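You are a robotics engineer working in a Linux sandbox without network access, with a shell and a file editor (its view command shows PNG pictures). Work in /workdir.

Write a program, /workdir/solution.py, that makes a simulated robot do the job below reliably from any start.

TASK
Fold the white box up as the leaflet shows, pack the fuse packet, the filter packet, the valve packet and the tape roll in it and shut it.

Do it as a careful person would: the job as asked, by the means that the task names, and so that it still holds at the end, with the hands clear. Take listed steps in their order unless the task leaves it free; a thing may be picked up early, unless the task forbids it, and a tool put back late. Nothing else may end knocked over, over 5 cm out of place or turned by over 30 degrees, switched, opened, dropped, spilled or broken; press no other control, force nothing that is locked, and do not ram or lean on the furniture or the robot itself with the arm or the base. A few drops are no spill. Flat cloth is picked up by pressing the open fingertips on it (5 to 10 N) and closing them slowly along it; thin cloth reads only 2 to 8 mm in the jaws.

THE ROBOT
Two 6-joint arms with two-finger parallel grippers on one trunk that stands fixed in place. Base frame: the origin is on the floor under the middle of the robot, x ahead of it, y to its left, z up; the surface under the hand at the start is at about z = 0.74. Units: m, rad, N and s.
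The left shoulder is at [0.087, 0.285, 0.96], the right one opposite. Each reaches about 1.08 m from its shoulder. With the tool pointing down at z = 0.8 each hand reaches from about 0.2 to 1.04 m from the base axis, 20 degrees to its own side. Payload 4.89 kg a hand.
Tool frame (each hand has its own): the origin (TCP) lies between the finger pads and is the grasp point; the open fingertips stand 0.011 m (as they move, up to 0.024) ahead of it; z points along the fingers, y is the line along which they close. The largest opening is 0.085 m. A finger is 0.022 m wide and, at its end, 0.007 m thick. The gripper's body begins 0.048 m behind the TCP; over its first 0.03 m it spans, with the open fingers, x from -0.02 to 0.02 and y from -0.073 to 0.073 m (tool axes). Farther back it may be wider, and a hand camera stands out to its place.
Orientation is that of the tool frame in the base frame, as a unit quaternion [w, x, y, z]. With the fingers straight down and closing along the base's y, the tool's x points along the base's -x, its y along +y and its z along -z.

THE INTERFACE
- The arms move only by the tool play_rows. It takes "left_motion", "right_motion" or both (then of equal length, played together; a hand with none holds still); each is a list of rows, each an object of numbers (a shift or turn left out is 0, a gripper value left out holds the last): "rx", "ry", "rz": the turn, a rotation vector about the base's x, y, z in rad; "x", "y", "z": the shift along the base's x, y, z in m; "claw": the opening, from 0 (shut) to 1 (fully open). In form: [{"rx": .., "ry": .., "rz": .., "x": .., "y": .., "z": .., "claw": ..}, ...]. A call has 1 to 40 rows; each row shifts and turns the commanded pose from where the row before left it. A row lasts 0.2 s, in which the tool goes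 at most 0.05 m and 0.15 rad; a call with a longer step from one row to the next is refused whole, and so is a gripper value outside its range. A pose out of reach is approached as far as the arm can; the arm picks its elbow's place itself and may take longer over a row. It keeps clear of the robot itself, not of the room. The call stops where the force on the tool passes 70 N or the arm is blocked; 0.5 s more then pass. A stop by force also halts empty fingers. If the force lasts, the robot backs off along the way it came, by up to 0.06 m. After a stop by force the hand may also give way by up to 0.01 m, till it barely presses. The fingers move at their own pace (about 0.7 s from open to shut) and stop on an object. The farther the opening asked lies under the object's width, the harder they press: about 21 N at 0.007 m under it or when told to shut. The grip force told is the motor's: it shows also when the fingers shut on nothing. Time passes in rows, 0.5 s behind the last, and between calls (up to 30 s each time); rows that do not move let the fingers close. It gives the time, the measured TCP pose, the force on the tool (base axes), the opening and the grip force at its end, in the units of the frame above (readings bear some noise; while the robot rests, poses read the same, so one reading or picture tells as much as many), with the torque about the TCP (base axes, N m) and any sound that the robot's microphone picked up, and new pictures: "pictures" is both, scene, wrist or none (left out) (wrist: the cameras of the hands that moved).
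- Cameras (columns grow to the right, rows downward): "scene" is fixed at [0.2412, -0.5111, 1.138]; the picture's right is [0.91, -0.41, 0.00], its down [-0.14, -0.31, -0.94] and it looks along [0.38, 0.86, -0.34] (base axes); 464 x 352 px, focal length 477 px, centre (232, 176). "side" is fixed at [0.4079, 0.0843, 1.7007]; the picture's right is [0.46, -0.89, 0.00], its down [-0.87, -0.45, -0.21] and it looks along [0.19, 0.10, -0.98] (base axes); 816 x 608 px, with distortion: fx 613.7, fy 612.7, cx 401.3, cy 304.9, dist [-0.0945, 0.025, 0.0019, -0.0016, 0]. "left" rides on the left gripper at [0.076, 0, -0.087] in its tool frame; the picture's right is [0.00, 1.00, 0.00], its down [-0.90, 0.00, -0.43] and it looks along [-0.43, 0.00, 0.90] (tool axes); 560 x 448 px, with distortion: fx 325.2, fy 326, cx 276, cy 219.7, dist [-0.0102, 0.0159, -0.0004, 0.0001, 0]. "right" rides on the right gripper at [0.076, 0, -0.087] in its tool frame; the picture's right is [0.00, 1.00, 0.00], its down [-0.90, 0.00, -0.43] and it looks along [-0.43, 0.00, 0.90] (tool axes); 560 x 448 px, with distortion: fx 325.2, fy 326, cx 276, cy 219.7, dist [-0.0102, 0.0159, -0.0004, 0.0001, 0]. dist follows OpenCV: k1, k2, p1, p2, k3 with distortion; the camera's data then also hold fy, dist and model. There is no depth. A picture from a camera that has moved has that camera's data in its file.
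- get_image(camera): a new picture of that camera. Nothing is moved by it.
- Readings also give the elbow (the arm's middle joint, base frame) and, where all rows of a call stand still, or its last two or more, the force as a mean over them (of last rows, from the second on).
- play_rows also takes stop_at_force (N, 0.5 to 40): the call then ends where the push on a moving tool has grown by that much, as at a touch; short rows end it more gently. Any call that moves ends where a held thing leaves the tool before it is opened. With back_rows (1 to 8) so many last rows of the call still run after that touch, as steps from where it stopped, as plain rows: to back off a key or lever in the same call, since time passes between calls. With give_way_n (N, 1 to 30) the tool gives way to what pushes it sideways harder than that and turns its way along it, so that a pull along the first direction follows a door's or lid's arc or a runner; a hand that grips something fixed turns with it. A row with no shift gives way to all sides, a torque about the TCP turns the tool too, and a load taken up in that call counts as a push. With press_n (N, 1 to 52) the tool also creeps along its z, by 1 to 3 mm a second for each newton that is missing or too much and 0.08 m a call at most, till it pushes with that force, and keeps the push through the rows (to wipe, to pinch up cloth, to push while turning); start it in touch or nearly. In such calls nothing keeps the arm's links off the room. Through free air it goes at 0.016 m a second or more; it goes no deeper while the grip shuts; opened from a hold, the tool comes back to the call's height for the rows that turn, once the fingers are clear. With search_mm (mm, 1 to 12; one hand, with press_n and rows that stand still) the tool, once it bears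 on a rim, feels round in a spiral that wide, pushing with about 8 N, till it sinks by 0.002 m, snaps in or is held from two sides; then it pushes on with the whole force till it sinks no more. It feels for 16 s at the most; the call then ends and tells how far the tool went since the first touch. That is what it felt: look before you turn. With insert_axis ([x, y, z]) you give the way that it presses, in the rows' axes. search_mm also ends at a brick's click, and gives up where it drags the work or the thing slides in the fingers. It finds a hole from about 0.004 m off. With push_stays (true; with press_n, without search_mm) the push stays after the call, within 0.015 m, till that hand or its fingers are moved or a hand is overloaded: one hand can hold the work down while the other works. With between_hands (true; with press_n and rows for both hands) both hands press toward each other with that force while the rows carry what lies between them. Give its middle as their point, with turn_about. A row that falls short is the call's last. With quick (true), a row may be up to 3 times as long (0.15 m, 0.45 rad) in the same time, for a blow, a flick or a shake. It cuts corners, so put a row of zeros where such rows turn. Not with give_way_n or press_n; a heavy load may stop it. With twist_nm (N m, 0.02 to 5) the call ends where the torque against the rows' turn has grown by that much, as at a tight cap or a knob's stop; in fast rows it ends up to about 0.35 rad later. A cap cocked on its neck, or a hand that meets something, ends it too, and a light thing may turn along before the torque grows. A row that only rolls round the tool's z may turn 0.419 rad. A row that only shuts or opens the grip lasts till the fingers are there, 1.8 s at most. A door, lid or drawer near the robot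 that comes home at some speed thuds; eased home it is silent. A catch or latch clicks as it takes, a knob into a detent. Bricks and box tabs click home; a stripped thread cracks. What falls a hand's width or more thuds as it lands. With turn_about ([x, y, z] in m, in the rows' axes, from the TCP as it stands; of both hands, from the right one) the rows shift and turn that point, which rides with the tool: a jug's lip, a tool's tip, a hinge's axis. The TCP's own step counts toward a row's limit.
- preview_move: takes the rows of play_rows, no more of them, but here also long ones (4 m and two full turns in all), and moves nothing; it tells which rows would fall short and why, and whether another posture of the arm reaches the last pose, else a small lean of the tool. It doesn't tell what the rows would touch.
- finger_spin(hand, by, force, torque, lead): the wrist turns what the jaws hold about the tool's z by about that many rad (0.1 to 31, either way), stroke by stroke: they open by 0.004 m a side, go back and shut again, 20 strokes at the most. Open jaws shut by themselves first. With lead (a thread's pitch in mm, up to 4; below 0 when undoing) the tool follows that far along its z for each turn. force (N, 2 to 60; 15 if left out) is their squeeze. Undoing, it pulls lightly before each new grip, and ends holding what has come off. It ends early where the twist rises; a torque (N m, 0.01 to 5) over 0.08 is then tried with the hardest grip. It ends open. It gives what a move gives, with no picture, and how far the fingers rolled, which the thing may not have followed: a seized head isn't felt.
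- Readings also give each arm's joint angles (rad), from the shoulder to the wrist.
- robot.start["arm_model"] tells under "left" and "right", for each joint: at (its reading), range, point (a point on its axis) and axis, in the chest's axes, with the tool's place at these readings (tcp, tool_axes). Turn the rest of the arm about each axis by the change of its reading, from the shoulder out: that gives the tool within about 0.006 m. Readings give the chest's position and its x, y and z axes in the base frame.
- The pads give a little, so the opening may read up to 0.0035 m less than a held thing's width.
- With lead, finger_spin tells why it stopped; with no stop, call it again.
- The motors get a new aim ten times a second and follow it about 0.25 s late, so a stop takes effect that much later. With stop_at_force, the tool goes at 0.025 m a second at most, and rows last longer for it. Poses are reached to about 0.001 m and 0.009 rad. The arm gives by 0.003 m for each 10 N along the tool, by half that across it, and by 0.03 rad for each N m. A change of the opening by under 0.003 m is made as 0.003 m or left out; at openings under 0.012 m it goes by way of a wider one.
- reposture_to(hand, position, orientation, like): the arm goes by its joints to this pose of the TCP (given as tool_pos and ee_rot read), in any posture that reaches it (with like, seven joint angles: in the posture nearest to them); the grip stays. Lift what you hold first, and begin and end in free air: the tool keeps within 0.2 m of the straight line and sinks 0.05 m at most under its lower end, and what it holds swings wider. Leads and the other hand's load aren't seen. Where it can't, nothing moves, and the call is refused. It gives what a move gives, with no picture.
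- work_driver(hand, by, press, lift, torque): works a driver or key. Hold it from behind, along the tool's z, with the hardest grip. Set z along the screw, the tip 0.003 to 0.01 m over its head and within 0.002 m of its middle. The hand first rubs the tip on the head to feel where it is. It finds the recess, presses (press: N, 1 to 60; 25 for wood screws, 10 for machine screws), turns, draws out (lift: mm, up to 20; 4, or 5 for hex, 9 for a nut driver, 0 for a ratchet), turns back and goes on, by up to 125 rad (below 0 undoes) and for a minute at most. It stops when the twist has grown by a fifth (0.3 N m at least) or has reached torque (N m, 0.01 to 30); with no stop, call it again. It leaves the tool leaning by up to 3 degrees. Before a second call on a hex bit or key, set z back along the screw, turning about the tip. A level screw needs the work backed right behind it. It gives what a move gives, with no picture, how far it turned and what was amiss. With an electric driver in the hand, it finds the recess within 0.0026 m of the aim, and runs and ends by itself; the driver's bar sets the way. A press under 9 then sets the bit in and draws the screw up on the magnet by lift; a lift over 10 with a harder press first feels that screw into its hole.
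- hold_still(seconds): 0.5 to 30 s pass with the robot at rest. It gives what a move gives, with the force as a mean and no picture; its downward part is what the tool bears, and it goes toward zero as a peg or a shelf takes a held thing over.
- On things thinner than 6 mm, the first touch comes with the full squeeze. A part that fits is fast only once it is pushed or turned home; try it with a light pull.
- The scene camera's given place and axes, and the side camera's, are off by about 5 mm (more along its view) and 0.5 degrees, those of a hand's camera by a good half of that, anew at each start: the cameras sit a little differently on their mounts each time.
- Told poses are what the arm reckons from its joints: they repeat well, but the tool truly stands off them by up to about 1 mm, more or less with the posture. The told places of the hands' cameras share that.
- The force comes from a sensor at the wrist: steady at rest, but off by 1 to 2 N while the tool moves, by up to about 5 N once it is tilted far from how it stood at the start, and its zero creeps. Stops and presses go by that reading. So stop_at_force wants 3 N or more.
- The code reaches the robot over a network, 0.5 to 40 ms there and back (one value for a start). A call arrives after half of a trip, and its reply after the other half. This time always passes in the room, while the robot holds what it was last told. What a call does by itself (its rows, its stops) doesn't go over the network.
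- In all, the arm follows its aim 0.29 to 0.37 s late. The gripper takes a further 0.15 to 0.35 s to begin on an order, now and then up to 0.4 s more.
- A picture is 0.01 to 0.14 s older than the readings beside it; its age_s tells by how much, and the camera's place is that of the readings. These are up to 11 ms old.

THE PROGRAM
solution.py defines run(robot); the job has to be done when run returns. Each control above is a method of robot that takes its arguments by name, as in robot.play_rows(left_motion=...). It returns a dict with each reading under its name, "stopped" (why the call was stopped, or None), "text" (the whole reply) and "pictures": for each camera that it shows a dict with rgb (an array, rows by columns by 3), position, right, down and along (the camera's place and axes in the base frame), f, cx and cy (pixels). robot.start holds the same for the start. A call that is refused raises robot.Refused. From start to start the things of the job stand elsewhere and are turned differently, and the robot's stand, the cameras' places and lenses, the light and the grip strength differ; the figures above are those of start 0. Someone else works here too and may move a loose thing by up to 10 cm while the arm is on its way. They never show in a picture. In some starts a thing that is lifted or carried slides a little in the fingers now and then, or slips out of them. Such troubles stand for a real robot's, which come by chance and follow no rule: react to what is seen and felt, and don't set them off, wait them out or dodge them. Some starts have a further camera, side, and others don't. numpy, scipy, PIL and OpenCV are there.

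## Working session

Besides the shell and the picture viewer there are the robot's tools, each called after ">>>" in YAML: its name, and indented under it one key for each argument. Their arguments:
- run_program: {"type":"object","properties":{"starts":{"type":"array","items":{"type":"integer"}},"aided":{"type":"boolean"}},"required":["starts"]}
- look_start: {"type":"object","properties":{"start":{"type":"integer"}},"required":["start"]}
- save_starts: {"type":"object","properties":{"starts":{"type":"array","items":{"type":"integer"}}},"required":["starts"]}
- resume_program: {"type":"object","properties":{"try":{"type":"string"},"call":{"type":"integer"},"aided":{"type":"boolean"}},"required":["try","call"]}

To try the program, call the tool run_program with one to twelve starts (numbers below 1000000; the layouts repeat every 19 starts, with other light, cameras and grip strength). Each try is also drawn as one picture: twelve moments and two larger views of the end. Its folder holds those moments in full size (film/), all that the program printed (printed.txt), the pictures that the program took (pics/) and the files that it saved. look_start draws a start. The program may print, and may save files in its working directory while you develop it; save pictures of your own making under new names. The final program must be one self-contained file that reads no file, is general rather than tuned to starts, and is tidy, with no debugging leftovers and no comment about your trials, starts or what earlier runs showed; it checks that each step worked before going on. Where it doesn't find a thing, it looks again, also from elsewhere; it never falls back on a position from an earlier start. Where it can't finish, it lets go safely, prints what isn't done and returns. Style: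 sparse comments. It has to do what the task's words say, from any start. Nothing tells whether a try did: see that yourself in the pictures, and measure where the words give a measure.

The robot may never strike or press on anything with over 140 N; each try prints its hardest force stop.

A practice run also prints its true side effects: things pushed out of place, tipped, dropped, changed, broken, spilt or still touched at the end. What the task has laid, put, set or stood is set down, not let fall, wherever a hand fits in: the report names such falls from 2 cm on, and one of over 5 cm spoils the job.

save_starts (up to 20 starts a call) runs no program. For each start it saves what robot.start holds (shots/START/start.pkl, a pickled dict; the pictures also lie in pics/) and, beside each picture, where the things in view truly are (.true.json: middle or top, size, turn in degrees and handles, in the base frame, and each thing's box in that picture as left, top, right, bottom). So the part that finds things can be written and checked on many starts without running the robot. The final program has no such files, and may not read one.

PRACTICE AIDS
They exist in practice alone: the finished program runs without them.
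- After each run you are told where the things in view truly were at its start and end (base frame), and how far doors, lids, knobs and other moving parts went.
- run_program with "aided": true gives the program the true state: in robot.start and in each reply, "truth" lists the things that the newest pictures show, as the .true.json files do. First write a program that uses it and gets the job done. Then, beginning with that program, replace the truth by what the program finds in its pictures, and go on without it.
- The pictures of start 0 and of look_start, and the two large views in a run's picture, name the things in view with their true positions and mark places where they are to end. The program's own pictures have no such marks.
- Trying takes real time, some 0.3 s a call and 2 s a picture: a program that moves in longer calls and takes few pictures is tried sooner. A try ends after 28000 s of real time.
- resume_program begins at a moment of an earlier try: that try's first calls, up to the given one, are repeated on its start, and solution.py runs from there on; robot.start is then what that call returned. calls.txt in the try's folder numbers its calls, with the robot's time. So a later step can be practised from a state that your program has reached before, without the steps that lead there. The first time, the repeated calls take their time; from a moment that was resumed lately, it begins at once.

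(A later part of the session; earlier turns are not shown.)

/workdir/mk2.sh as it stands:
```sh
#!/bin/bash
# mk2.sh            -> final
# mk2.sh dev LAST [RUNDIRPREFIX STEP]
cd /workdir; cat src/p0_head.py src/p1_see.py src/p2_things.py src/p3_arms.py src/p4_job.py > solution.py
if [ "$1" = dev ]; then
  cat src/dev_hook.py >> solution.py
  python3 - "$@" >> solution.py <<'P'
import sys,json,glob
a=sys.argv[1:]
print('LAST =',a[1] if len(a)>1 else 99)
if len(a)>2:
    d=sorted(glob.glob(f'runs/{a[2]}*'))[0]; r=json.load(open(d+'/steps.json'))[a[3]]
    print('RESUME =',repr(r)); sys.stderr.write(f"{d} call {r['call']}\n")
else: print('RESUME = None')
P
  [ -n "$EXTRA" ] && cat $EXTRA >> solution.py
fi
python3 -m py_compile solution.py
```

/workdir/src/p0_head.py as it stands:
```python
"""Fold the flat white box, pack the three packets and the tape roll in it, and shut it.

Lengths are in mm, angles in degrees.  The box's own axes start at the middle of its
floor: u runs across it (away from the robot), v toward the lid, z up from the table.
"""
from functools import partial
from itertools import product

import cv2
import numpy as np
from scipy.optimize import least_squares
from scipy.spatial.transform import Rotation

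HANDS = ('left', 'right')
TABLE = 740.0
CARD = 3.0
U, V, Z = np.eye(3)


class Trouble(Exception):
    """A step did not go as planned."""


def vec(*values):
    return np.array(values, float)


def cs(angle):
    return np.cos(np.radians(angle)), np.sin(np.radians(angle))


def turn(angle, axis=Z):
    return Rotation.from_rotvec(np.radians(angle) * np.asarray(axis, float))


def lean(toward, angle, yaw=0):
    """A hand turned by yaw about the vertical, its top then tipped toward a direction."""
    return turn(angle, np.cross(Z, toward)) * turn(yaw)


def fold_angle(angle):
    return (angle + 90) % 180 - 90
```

```bash
cd /workdir && sed -n 300,600p src/p4_job.py; cat src/dev_hook.py
```

```text
        start = vec(*(self.carton[k] for k in ('x', 'y', 'yaw')))
        stages = [self.carton.but(dict(zip(('x', 'y', 'yaw'), place))) for place in np.linspace(start, goal, 9)[1:]]
        self.arms.move({hand: [stage.pose(*path[0]) for stage in stages] for hand, path in poses(-3.5, 1).items()},
                       10, may_stop=True)
        self.carton = stages[-1]
        self.go(poses(10, 2), 4)
        self.arms.rise(HANDS, 60, step=25)

    def feel_heights(self):
        """Touch the card with each fingertip to learn how high it really stands."""
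        arms = self.arms
        poses = {'left': (vec(0, 200, 0), UPRIGHT), 'right': (vec(0, -50, 0), UPRIGHT)}
        self.hover(poses)
        self.go({hand: [(point + 10 * Z, attitude)] for hand, (point, attitude) in poses.items()}, 14)
        for hand, (point, attitude) in poses.items():
            if self.go({hand: [(point - 6 * Z, attitude)]}, 1, may_stop=True, stop_at_force=4):
                raise Trouble('the table is not where it seems')
            arms.height[hand] += arms.tip(hand)[2] - TABLE - CARD + 0.2
            self.go({hand: [(point + 10 * Z, attitude)]})

    # ------------------------------------------------------------ folding

    def fold(self, name, top, dwell):
        """Fold a flat panel over to the angle top, against a finger that pins the card."""
        worker, crease, squeeze, spot, attitude = CREASES[name]
        self.hover({worker: crease.at_edge(0, -8), other(worker): (vec(*spot), attitude)})
        self.hold(other(worker), spot, attitude, 52, brace=13 * crease.outward)
        self.go({worker: [crease.at_edge(0, -8, 8)]}, 14)
        self.go({worker: [crease.at_edge(0, -8, -0.7), crease.at_edge(0, 3, -0.7)]}, 3)
        met = self.carton.local(self.arms.tip(worker)) - crease.at_edge(0, 0)[0]
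        crease = crease.shifted(met @ crease.outward if self.carton[name] < 10 else 0)
        self.go({worker: crease.lifting(squeeze)}, 4)
        self.go({worker: [crease.over(angle) for angle in np.linspace(100, top, 1 + int(top - 93) // 8)]}, 3)
        self.arms.wait(dwell)
        self.go({worker: [crease.over(angle) for angle in np.linspace(top, 90, 5)]
                 + [crease.at_edge(90, -12, -10), crease.at_edge(45, -12, -5)]}, 10)

    def fold_each(self, names, top, dwell, least):
        for name in names:
            self.until(lambda: self.carton[name] >= least, partial(self.fold, name, top, dwell),
                       span([name], -10, 110) + span(family(name)[1:], -70, 30), tries=4)

    def fold_sides(self):
        self.fold_each(SIDES, 170, 6, 83)

    def fold_ears(self):
        for end, sv, worker, top, dwell, least in (('front', -1, 'right', 155, 1, 68), ('back', 1, 'left', 160, 5, 86)):
            ears = {f'far {end} ear': 1, f'near {end} ear': -1}

            def push():
                spot, attitude = (0, -48 * sv), lean(-sv * V, 30)
                for count, name in enumerate(name for name in ears if self.carton[name] < least):
                    first = min(self.carton[name] - 28, 45)
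                    finger = partial(behind_ear, ears[name], sv)
                    if count == 0:
                        self.hover({worker: finger(first), other(worker): (vec(*spot), attitude)})
                        self.hold(other(worker), spot, attitude, 22)
                    self.go({worker: [finger(first, 90), finger(first, 60)]})
                    self.go({worker: [finger(angle) for angle in np.linspace(first, top, 15)]}, 12)
                    self.arms.wait(dwell)
                    self.go({worker: [finger(angle) for angle in np.linspace(top, 50, 6)] + [finger(50, 90)]}, 20)

            self.until(lambda: min(self.carton[name] for name in ears) >= least, push,
                       span(SIDES, 60, 105) + span(ears, -60, 120), stations=OVER_BACK if end == 'back' else OVER_ALL)

    def fold_inner_wall(self):
        self.fold_each(['inner'], 165, 1, 70)

    def lock_front_wall(self):
        def roll():
            self.tabs_home = False
            self.wrap_front_wall()
            self.press_tabs_home()

        self.until(lambda: self.tabs_home and self.carton['front'] > 75, roll, span(['front'], 0, 100))
        self.carton = self.carton.but(LOCKED)
        self.inspect()

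    def wrap_front_wall(self):
        """Raise the front wall and roll the inner wall over it by shutting the jaws round both."""
        spot, attitude = (0, 25), lean(V, 35)
        self.go({'left': [(vec(*spot, 90), attitude)], 'right': [on_inner_wall(0, 8, 90)]}, opening=0)
        self.hold('left', spot, attitude, 30)
        if self.carton['front'] < 18:
            self.go({'right': [on_inner_wall(0, 8, 70)]}, opening=38, settle=3)
            self.go({'right': [on_inner_wall(0, 8)]}, 14)
            self.arms.grip('right', 0)
            self.go({'right': [on_inner_wall(*at) for at in ((10, 2), (20, -3), (30, -8), (40, -12), (50, -16), (60, -20))]}, 4)
            self.go({'right': [on_inner_wall(45, -17), on_inner_wall(25, -12)]}, 6)
            self.arms.grip('right', OPEN)
            self.go({'right': [on_inner_wall(25, -12, 40)]})
        else:
            self.go({'right': [jaws(vec(0, -160, 110), 10, OPEN)]})
        self.go({'right': [jaws(vec(0, v, z), tilt, OPEN) for v, z, tilt in ((-150, 40, 20), (-135, 20, 45), (-122, 8, 45))]}, 20)
        points = [vec(0, -115, 10), vec(0, -111, 17)] + [front_face(angle, 36) for angle in (45, 66, 82)]
        self.go({'right': [jaws(point, 55, OPEN) for point in points]}, 4)
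        closing = [jaws(front_face(82, 36), 55, 48)]
        closing += [jaws_round_wall(*at) for at in ((82, 85, 35), (82, 105, 34), (82, 130, 32), (85, 150, 28))]
        closing += [jaws(vec(0, -84, 24), 0, 14), jaws(vec(0, -82.5, 20), 0, 0), (vec(0, -78, 12), UPRIGHT, 0)]
        for pose in closing:
            if not any(self.go({'right': [pose]}, 4, swing=0.06, may_stop=True) for _ in range(3)):
                raise Trouble('the inner wall jams')
        self.carton = self.carton.but(LOCKED)

    def press_tabs_home(self):
        """With the double wall pinched, press on its top till the tabs click, then draw the box aside by it."""
        arms = self.arms
        arms.rise(['left'], 90, step=20)
        attitude = lean(turn(20).apply(U), 38)

        def finger(height):
            return reaching(vec(60, -77, height), attitude, -Z)

        self.go({'left': [finger(90), finger(58)]}, 25)
        before, free = arms.clicks, arms.force('left')[2]
        for height in (48, 45, 42, 39, *range(37, 22, -2)):
            self.go({'left': [finger(height)]}, 2)
            if arms.force('left')[2] - free > 58 or arms.clicks - before >= 2:
                break
        self.tabs_home = arms.clicks - before >= 2
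        self.go({'left': [finger(90), (vec(60, 120, 120), UPRIGHT)]}, 25)
        if self.tabs_home:
            self.carton = self.carton.but({'y': -50, 'yaw': 0})
            self.go({'right': [(vec(0, -78, 13), UPRIGHT)]}, 12)
        arms.grip('right', 34)

    def crease_lid(self):
        """The wings get a full crease; the flap keeps some spring, which later holds the lid shut."""
        def crease_flap():
            rest = self.carton['flap']
            self.fold('flap', 120 + (2 * (60 - rest) if rest > 45 else 0), 2)

        self.fold_each(WINGS, 178, 6, 88)
        self.until(lambda: self.carton['flap'] >= 56, crease_flap, span(['flap'], -10, 130))

    def raise_back_wall(self):
        def push():
            spot, attitude = (0, 15), lean(-V, 20, 90)
            self.go({'right': [(vec(*spot, 100), attitude)], 'left': [(vec(0, 330, 200), turn(-45))]}, opening=0)
            self.hold('right', spot, attitude, 20)
            if self.carton['back'] < 8:
                self.go({'left': [on_flap(0, 70)]}, opening=34)
                self.go({'left': [on_flap(0)]}, 14)
                self.arms.grip('left', 0)
                self.go({'left': [on_flap(angle) for angle in (10, 20, 30, 45, 58, 40, 22)]}, 12)
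                self.arms.grip('left', 42)
                self.go({'left': [on_flap(22, 70), (vec(0, 330, 150), turn(-45))]})
            point, attitude = behind_lid(11, 5, 140)
            self.go({'left': [(point + vec(0, 50, 60), attitude), (point + 45 * V, attitude)]}, 25, opening=0)
            self.go({'left': [behind_lid(*at) for at in ((12, 5, 135), (22, 14, 135), (35, 20, 130), (52, 24, 125),
                                                         (66, 24, 90), (80, 22, 45), (90, 18, 20), (93, 16, 18))]}, 15)
            self.arms.wait(4)
            point, attitude = behind_lid(40, 6, 120)
            self.go({'left': [behind_lid(75, 16, 40), behind_lid(60, 14, 80), (point, attitude),
                              (point + 70 * V, attitude)]}, 15)
            self.arms.rise(['left'], 240)

        self.until(lambda: self.carton['back'] >= 30, push, LID_SEARCH, stations=OVER_LID)

    # ------------------------------------------------------------ packing and shutting

    def stow(self, name, hand, grip):
        if grip.magnitude() > 0.1 or not self.things[name].flat:
            return not self.park(name, hand, grip)
        u, v = SLOTS[name]
        route = [vec(u, -135, 32), vec(u, -135, 70), vec(u, v, 70)]
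        if self.carton.local(self.arms.tip(hand))[1] > -135:
            route = route[2:]
        self.set_down(name, hand, list(self.carton.world(route)), self.carton.world(vec(u, v, CARD + 3.5)),
                      self.carton['yaw'] + 90, grip)
        return True

    def is_packed(self, name):
        thing = self.things[name]
        u, v, _ = self.carton.local(thing.corners()).T
        return thing.flat and np.abs(u).max() < 76 and -62 < v.min() and v.max() < 74

    def pack(self):
        for _ in range(4):
            for name in GOODS:
                if not self.is_packed(name):
                    self.fetch(name, self.stow)
            self.inspect(LID_SEARCH, stations=OVER_LID)
            views = self.arms.look({'right': self.carton.pose(vec(0, 0, 170), turn(90))})
            for name in GOODS:
                self.things[name] = find_thing(name, views, self.whites, self.edge)
                if self.things[name] is None:
                    self.search(name)
            if all(map(self.is_packed, GOODS)):
                return
        raise Trouble('not everything lies in the box')

    def shut(self):
        def is_shut():
            return self.carton['back'] >= 80 and self.carton['back'] + self.carton['lid'] >= 174

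        self.until(is_shut, self.tuck_lid, LID_SEARCH + span(['flap'], 40, 100), stations=OVER_LID)

    def tuck_lid(self):
        if self.carton['back'] + self.carton['lid'] > 160:
            self.go({'left': [on_lid_hinge(86, 12, -150, 0)]}, opening=0, settle=3)
            self.go({'left': [on_lid_hinge(86, 12, -20, 0), on_lid_hinge(86, 12, 42, 4)]}, 5)
            self.press_lid_home()
        else:
            self.bring_lid_over()
            if self.guide_flap_in():
                self.press_lid_home()
        self.go({'left': [(vec(0, 190, 120), turn(-90))], 'right': [(vec(0, -200, 120), lean(-V, 30, 90))]}, 20)
        self.arms.wait(4)

    def bring_lid_over(self):
        """The right hand holds the box by its front wall till the left one pins it through the lid."""
        slant = lean(-V, 42, 90)
        wall = reaching(vec(0, -70.9, 51), slant, -Z)[0]
        back, lid = self.carton['back'], self.carton['lid']
        if lid < 25:
            path = [behind_lid(*at) for at in ((back, lid, 130), (65, 12, 130), (85, 18, 115), (90, 30, 90),
                                               (90, 45, 70), (90, 54, 55, 34))]
            path += [on_lid_hinge(55, 35, 5, 35), on_lid_hinge(55, 20, 8, 25)]
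        else:
            path = [behind_lid(angle, lid, 14, 34) for angle in np.linspace(back, 90, 4)]
        point, attitude = path[0]
        self.go({'right': [(wall + 40 * Z, slant)], 'left': [(vec(0, point[1] + 70, 240), attitude)]}, opening=0)
        self.go({'right': [(wall + 4 * Z, slant)], 'left': [(point + 70 * V, attitude)]}, 25)
        self.go({'right': [(wall - 10 * Z, slant)]}, 3)
        self.go({'left': path}, 10)
        self.go({'left': [on_lid_hinge(55, 12, 14, 18), on_lid_hinge(55, 12, 42, 14)]}, 5)
        self.go({'right': [(wall + 3 * Z, slant)]}, 4)
        self.go({'right': [(vec(0, -140, 70), lean(-V, 30, 90))]})
        self.go({'left': [on_lid_hinge(68, 12, 42, 8)]}, 5, swing=0.05)

    def guide_flap_in(self):
        """Bend the flap back past the wall's inner edge and lower the lid.  False if the flap is not felt."""
        def follow(*angles):
            self.go({'right': [against_flap(lid, flap) for lid, flap in angles],
                     'left': [on_lid_hinge(lid, 12, 42, 6) for lid, _ in angles]}, 3)

        point, attitude = against_flap(68, 58)
        self.go({'right': [(vec(0, -140, point[2] + 8), attitude), (point + vec(0, -10, 8), attitude)]}, 20, settle=2)
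        free = self.arms.force('right')
        follow((68, 64), (68, 76), (68, 90), (69, 103))
        felt = (free - self.arms.force('right')) @ turn(self.carton['yaw']).apply(V) > 2
        if felt:
            follow((73, 104), (78, 102))
            self.go({'left': [on_lid_hinge(86, 12, 42, 4)]}, 3, swing=0.05)
        point = self.carton.local(self.arms.pose('right')[0])
        self.go({'right': [(point + vec(0, -25, 5), attitude), (vec(0, -140, point[2] + 5), attitude)]}, 8)
        return felt

    def press_lid_home(self):
        attitude = lean(-V, 30, 90)
        self.go({'right': [(vec(0, -110, 105), attitude), (vec(0, -50, 100), attitude)]}, opening=0)
        self.go({'right': [(vec(0, -50, z), attitude) for z in (80, 62)],
                 'left': [on_lid_hinge(lid, 12, 42, 4) for lid in (86, 88)]}, 4)
        self.go({'right': [(vec(0, -50, 53), attitude)]}, 3)
        self.arms.wait(5)
        self.go({'left': [on_lid_hinge(90, 10, -20, 0)]}, 4)
        self.go({'right': [(vec(0, -50, 75), attitude)]}, 3)


STEPS = (
    ('finding the box and the goods', Job.survey),
    ('putting the goods aside', Job.clear_goods),
    ('laying the blank straight', Job.square_blank),
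    ('folding the sides up', Job.fold_sides),
    ('folding the ears in', Job.fold_ears),
    ('creasing the inner wall', Job.fold_inner_wall),
    ('rolling the front wall over and locking it', Job.lock_front_wall),
    ('creasing the wings and the flap', Job.crease_lid),
    ('raising the back wall', Job.raise_back_wall),
    ('packing the goods', Job.pack),
    ('shutting the lid', Job.shut),
)


def run(robot):
    job = Job(robot)
    for index, (_, step) in enumerate(STEPS):
        for _ in range(2):
            try:
                step(job)
                break
            except (Trouble, robot.Refused) as trouble:
                print('Interrupted:', trouble)
                job.let_go()
        else:
            print('Not done:', '; '.join(name for name, _ in STEPS[index:]))
            return
    print('The box is folded, packed and shut.')


# ---- DEV HOOK
import json, time
np.set_printoptions(precision=1, suppress=True, linewidth=200)
TN = {'front': 'front wall', 'rim': 'wall top', 'inner': 'inner wall', 'back': 'back wall', 'lid': 'lid', 'flap': 'lid flap'}
for _w, _t in (('far', 'right'), ('near', 'left')):
    TN.update({f'{_w} side': f'{_t} side', f'{_w} front ear': f'{_t} front ear', f'{_w} back ear': f'{_t} back ear', f'{_w} wing': f'{_t} lid wing'})
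def short(n): return ''.join(w[0] for w in n.split()) if ' ' in n else n[:3]
_print = print; LOG = open('log.txt', 'w'); SEEN = []
def print(*a, **k):
    if 'file' in k: return _print(*a, **k)
    _print(*a, file=LOG, flush=True); t = str(a[0])
    if t.startswith('#'): SEEN.append(0)
    elif t.startswith('  see[') and SEEN: SEEN[-1] += 1
    if not t.startswith(('#', '  ')) or 'crack' in str(a) or 'thud' in str(a): _print(*a, *([f'[{JOB[0].arms.robot.n}]'] if JOB else []), *([SEEN] if t.startswith(('DONE', 'STOP')) else []))
class Proxy:
    shots = 0
    def __init__(s, robot, n):
        s.r, s.n, s.start, s.Refused, s.truth, s.log = robot, n, robot.start, robot.Refused, {}, open('moves.txt', 'w')
    def __getattr__(s, name):
        def call(**kw):
            out = getattr(s.r, name)(**kw); s.n += 1
            s.shots += bool(out.get('pictures'))
            if out.get('truth'): s.truth = {t['name']: t for t in out['truth']}
            extra = [l for l in out['text'].split('\n') if l and not l.startswith(('left_', 'right_', 'clock', 'chest', 'left joints', 'right joints', 'stops so far', 'picture', 'left:', 'right:'))]
            if (extra and not kw.get('stop_at_force') and 'pictures' not in kw and name != 'get_image') or any('heard' in l for l in extra): print(f'  [{s.n}]', ' | '.join(extra)[:160])
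            if 'left_tool_pos' in out and JOB:
                j = JOB[0]; t = []
                for h in HANDS:
                    w, x, y, z = out[h + '_ee_rot']
                    t.append(f"{h[0].upper()}{j.carton.local(j.arms.tip(h, (1000 * vec(*out[h + '_tool_pos']), Rotation.from_quat([x, y, z, w]))))} F{vec(*out[h + '_contact_force'])} o{out[h + '_opening'] * 1000:.1f}" + (f"g{out[h + '_grasp_force']:.0f}" if out[h + '_opening'] > .002 and out[h + '_grasp_force'] else ''))
                import inspect as I
                st = [f.function for f in I.stack(0) if f.function not in ('call', 'move', 'go', '<genexpr>', 'trace', 'run', '<module>', '<lambda>', 'until')][:2]
                print(s.n, out['clock'], *st, *t, *extra, file=s.log, flush=True)
            return out
        return call
JOB = []
def report(job, names):
    c, tr = job.carton, job.arms.robot.truth
    b = tr.get('white box')
    s = f"({c['x']:.1f},{c['y']:.1f},{c['yaw']:.1f})" + (f" true({b['centre'][0]*1000:.0f},{b['centre'][1]*1000:.0f},{b['yaw']:.0f})" if b else '')
    for n in TN:
        t = tr.get('white box ' + TN[n])
        if n in names or (t and abs(t['now'] - c[n]) > 6): s += f" {short(n)}={c[n]:.0f}" + (f"/{t['now']:.0f}" if t else '')
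    return s
_measure = measure
def measure(expected, views, searches):
    t0 = time.process_time(); c = _measure(expected, views, searches); ranges = [n for q in searches for n in q[0]]; JOB[0].carton = c
    tot, cnt = support(c, views)
    print(f'  see[{JOB[0].arms.robot.n}]', report(JOB[0], ranges), f'sup {tot/max(cnt,1):.2f}x{cnt}')
    json.dump({'expected': expected.state, 'ranges': ranges, 'got': c.state, 'mounts': {h: list(m) for h, m in JOB[0].arms.mounts.items()}, 'truth': JOB[0].arms.robot.truth, 'shot': JOB[0].arms.robot.shots}, open(f'see{JOB[0].arms.robot.n}.json', 'w'))
    return c
_find = find_thing
def find_thing(name, views, whites, edge):
    t = _find(name, views, whites, edge); tr = JOB[0].arms.robot.truth.get(name)
    bad = t is None or not t.flat or (tr and np.abs(t.place - 1000 * vec(*tr['centre'][:2])).max() > 4)
    if bad and len(views) < 3: print(f'  {short(name)}{name[1]}[{JOB[0].arms.robot.n}]', t and (t.place, round(t.yaw), t.flat), tr and (tr['centre'], tr['yaw'], tr['tilt']))
    return t
def dump(job):
    a = job.arms
    return dict(carton=job.carton.state, edge=float(job.edge), whites={h: list(map(float, w)) for h, w in job.whites.items()},
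                things={n: t and [list(t.size), list(t.place), float(t.yaw)] for n, t in job.things.items()}, height=a.height,
                mounts={h: list(m) for h, m in a.mounts.items()})
def load(job, d):
    job.carton, job.edge, job.whites = Carton(d['carton']), d['edge'], {h: vec(*w) for h, w in d['whites'].items()}
    job.things = {n: t and Thing(n, *t) for n, t in d['things'].items()}
    job.arms.height = d['height']; job.arms.mounts = {h: vec(*m) for h, m in d['mounts'].items()}
def run(robot):
    p = Proxy(robot, RESUME['call'] if RESUME else 0)
    if 'left_tool_pos' not in p.start: p.start = p.hold_still(seconds=0.5)
    job = Job(p); JOB.append(job); saved = {}
    if RESUME: load(job, RESUME['state'])
    for index, (name, step) in enumerate(STEPS):
        if index < (RESUME['step'] if RESUME else 0): continue
        saved[index] = dict(step=index, call=p.n, state=dump(job)); json.dump(saved, open('steps.json', 'w'))
        if index > LAST: return
        print(f"#{index} {step.__name__} [{p.n}] t={job.arms.last['clock']:.0f}")
        for _ in range(2):
            try:
                step(job)
                if index in (0, 2): print('  ', report(job, ()), 'edge', job.edge, {h[0]: round(v, 1) for h, v in job.arms.height.items()})
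                break
            except (Trouble, robot.Refused) as trouble:
                job.let_go(); print('AGAIN', trouble)
        else:
            print('STOPPED'); return
    print('DONE', job.arms.last['clock'])
```

```bash
cd /workdir && ./mk2.sh dev 99 && tail -3 solution.py
```

```text
    print('DONE', job.arms.last['clock'])
LAST = 99
RESUME = None
```

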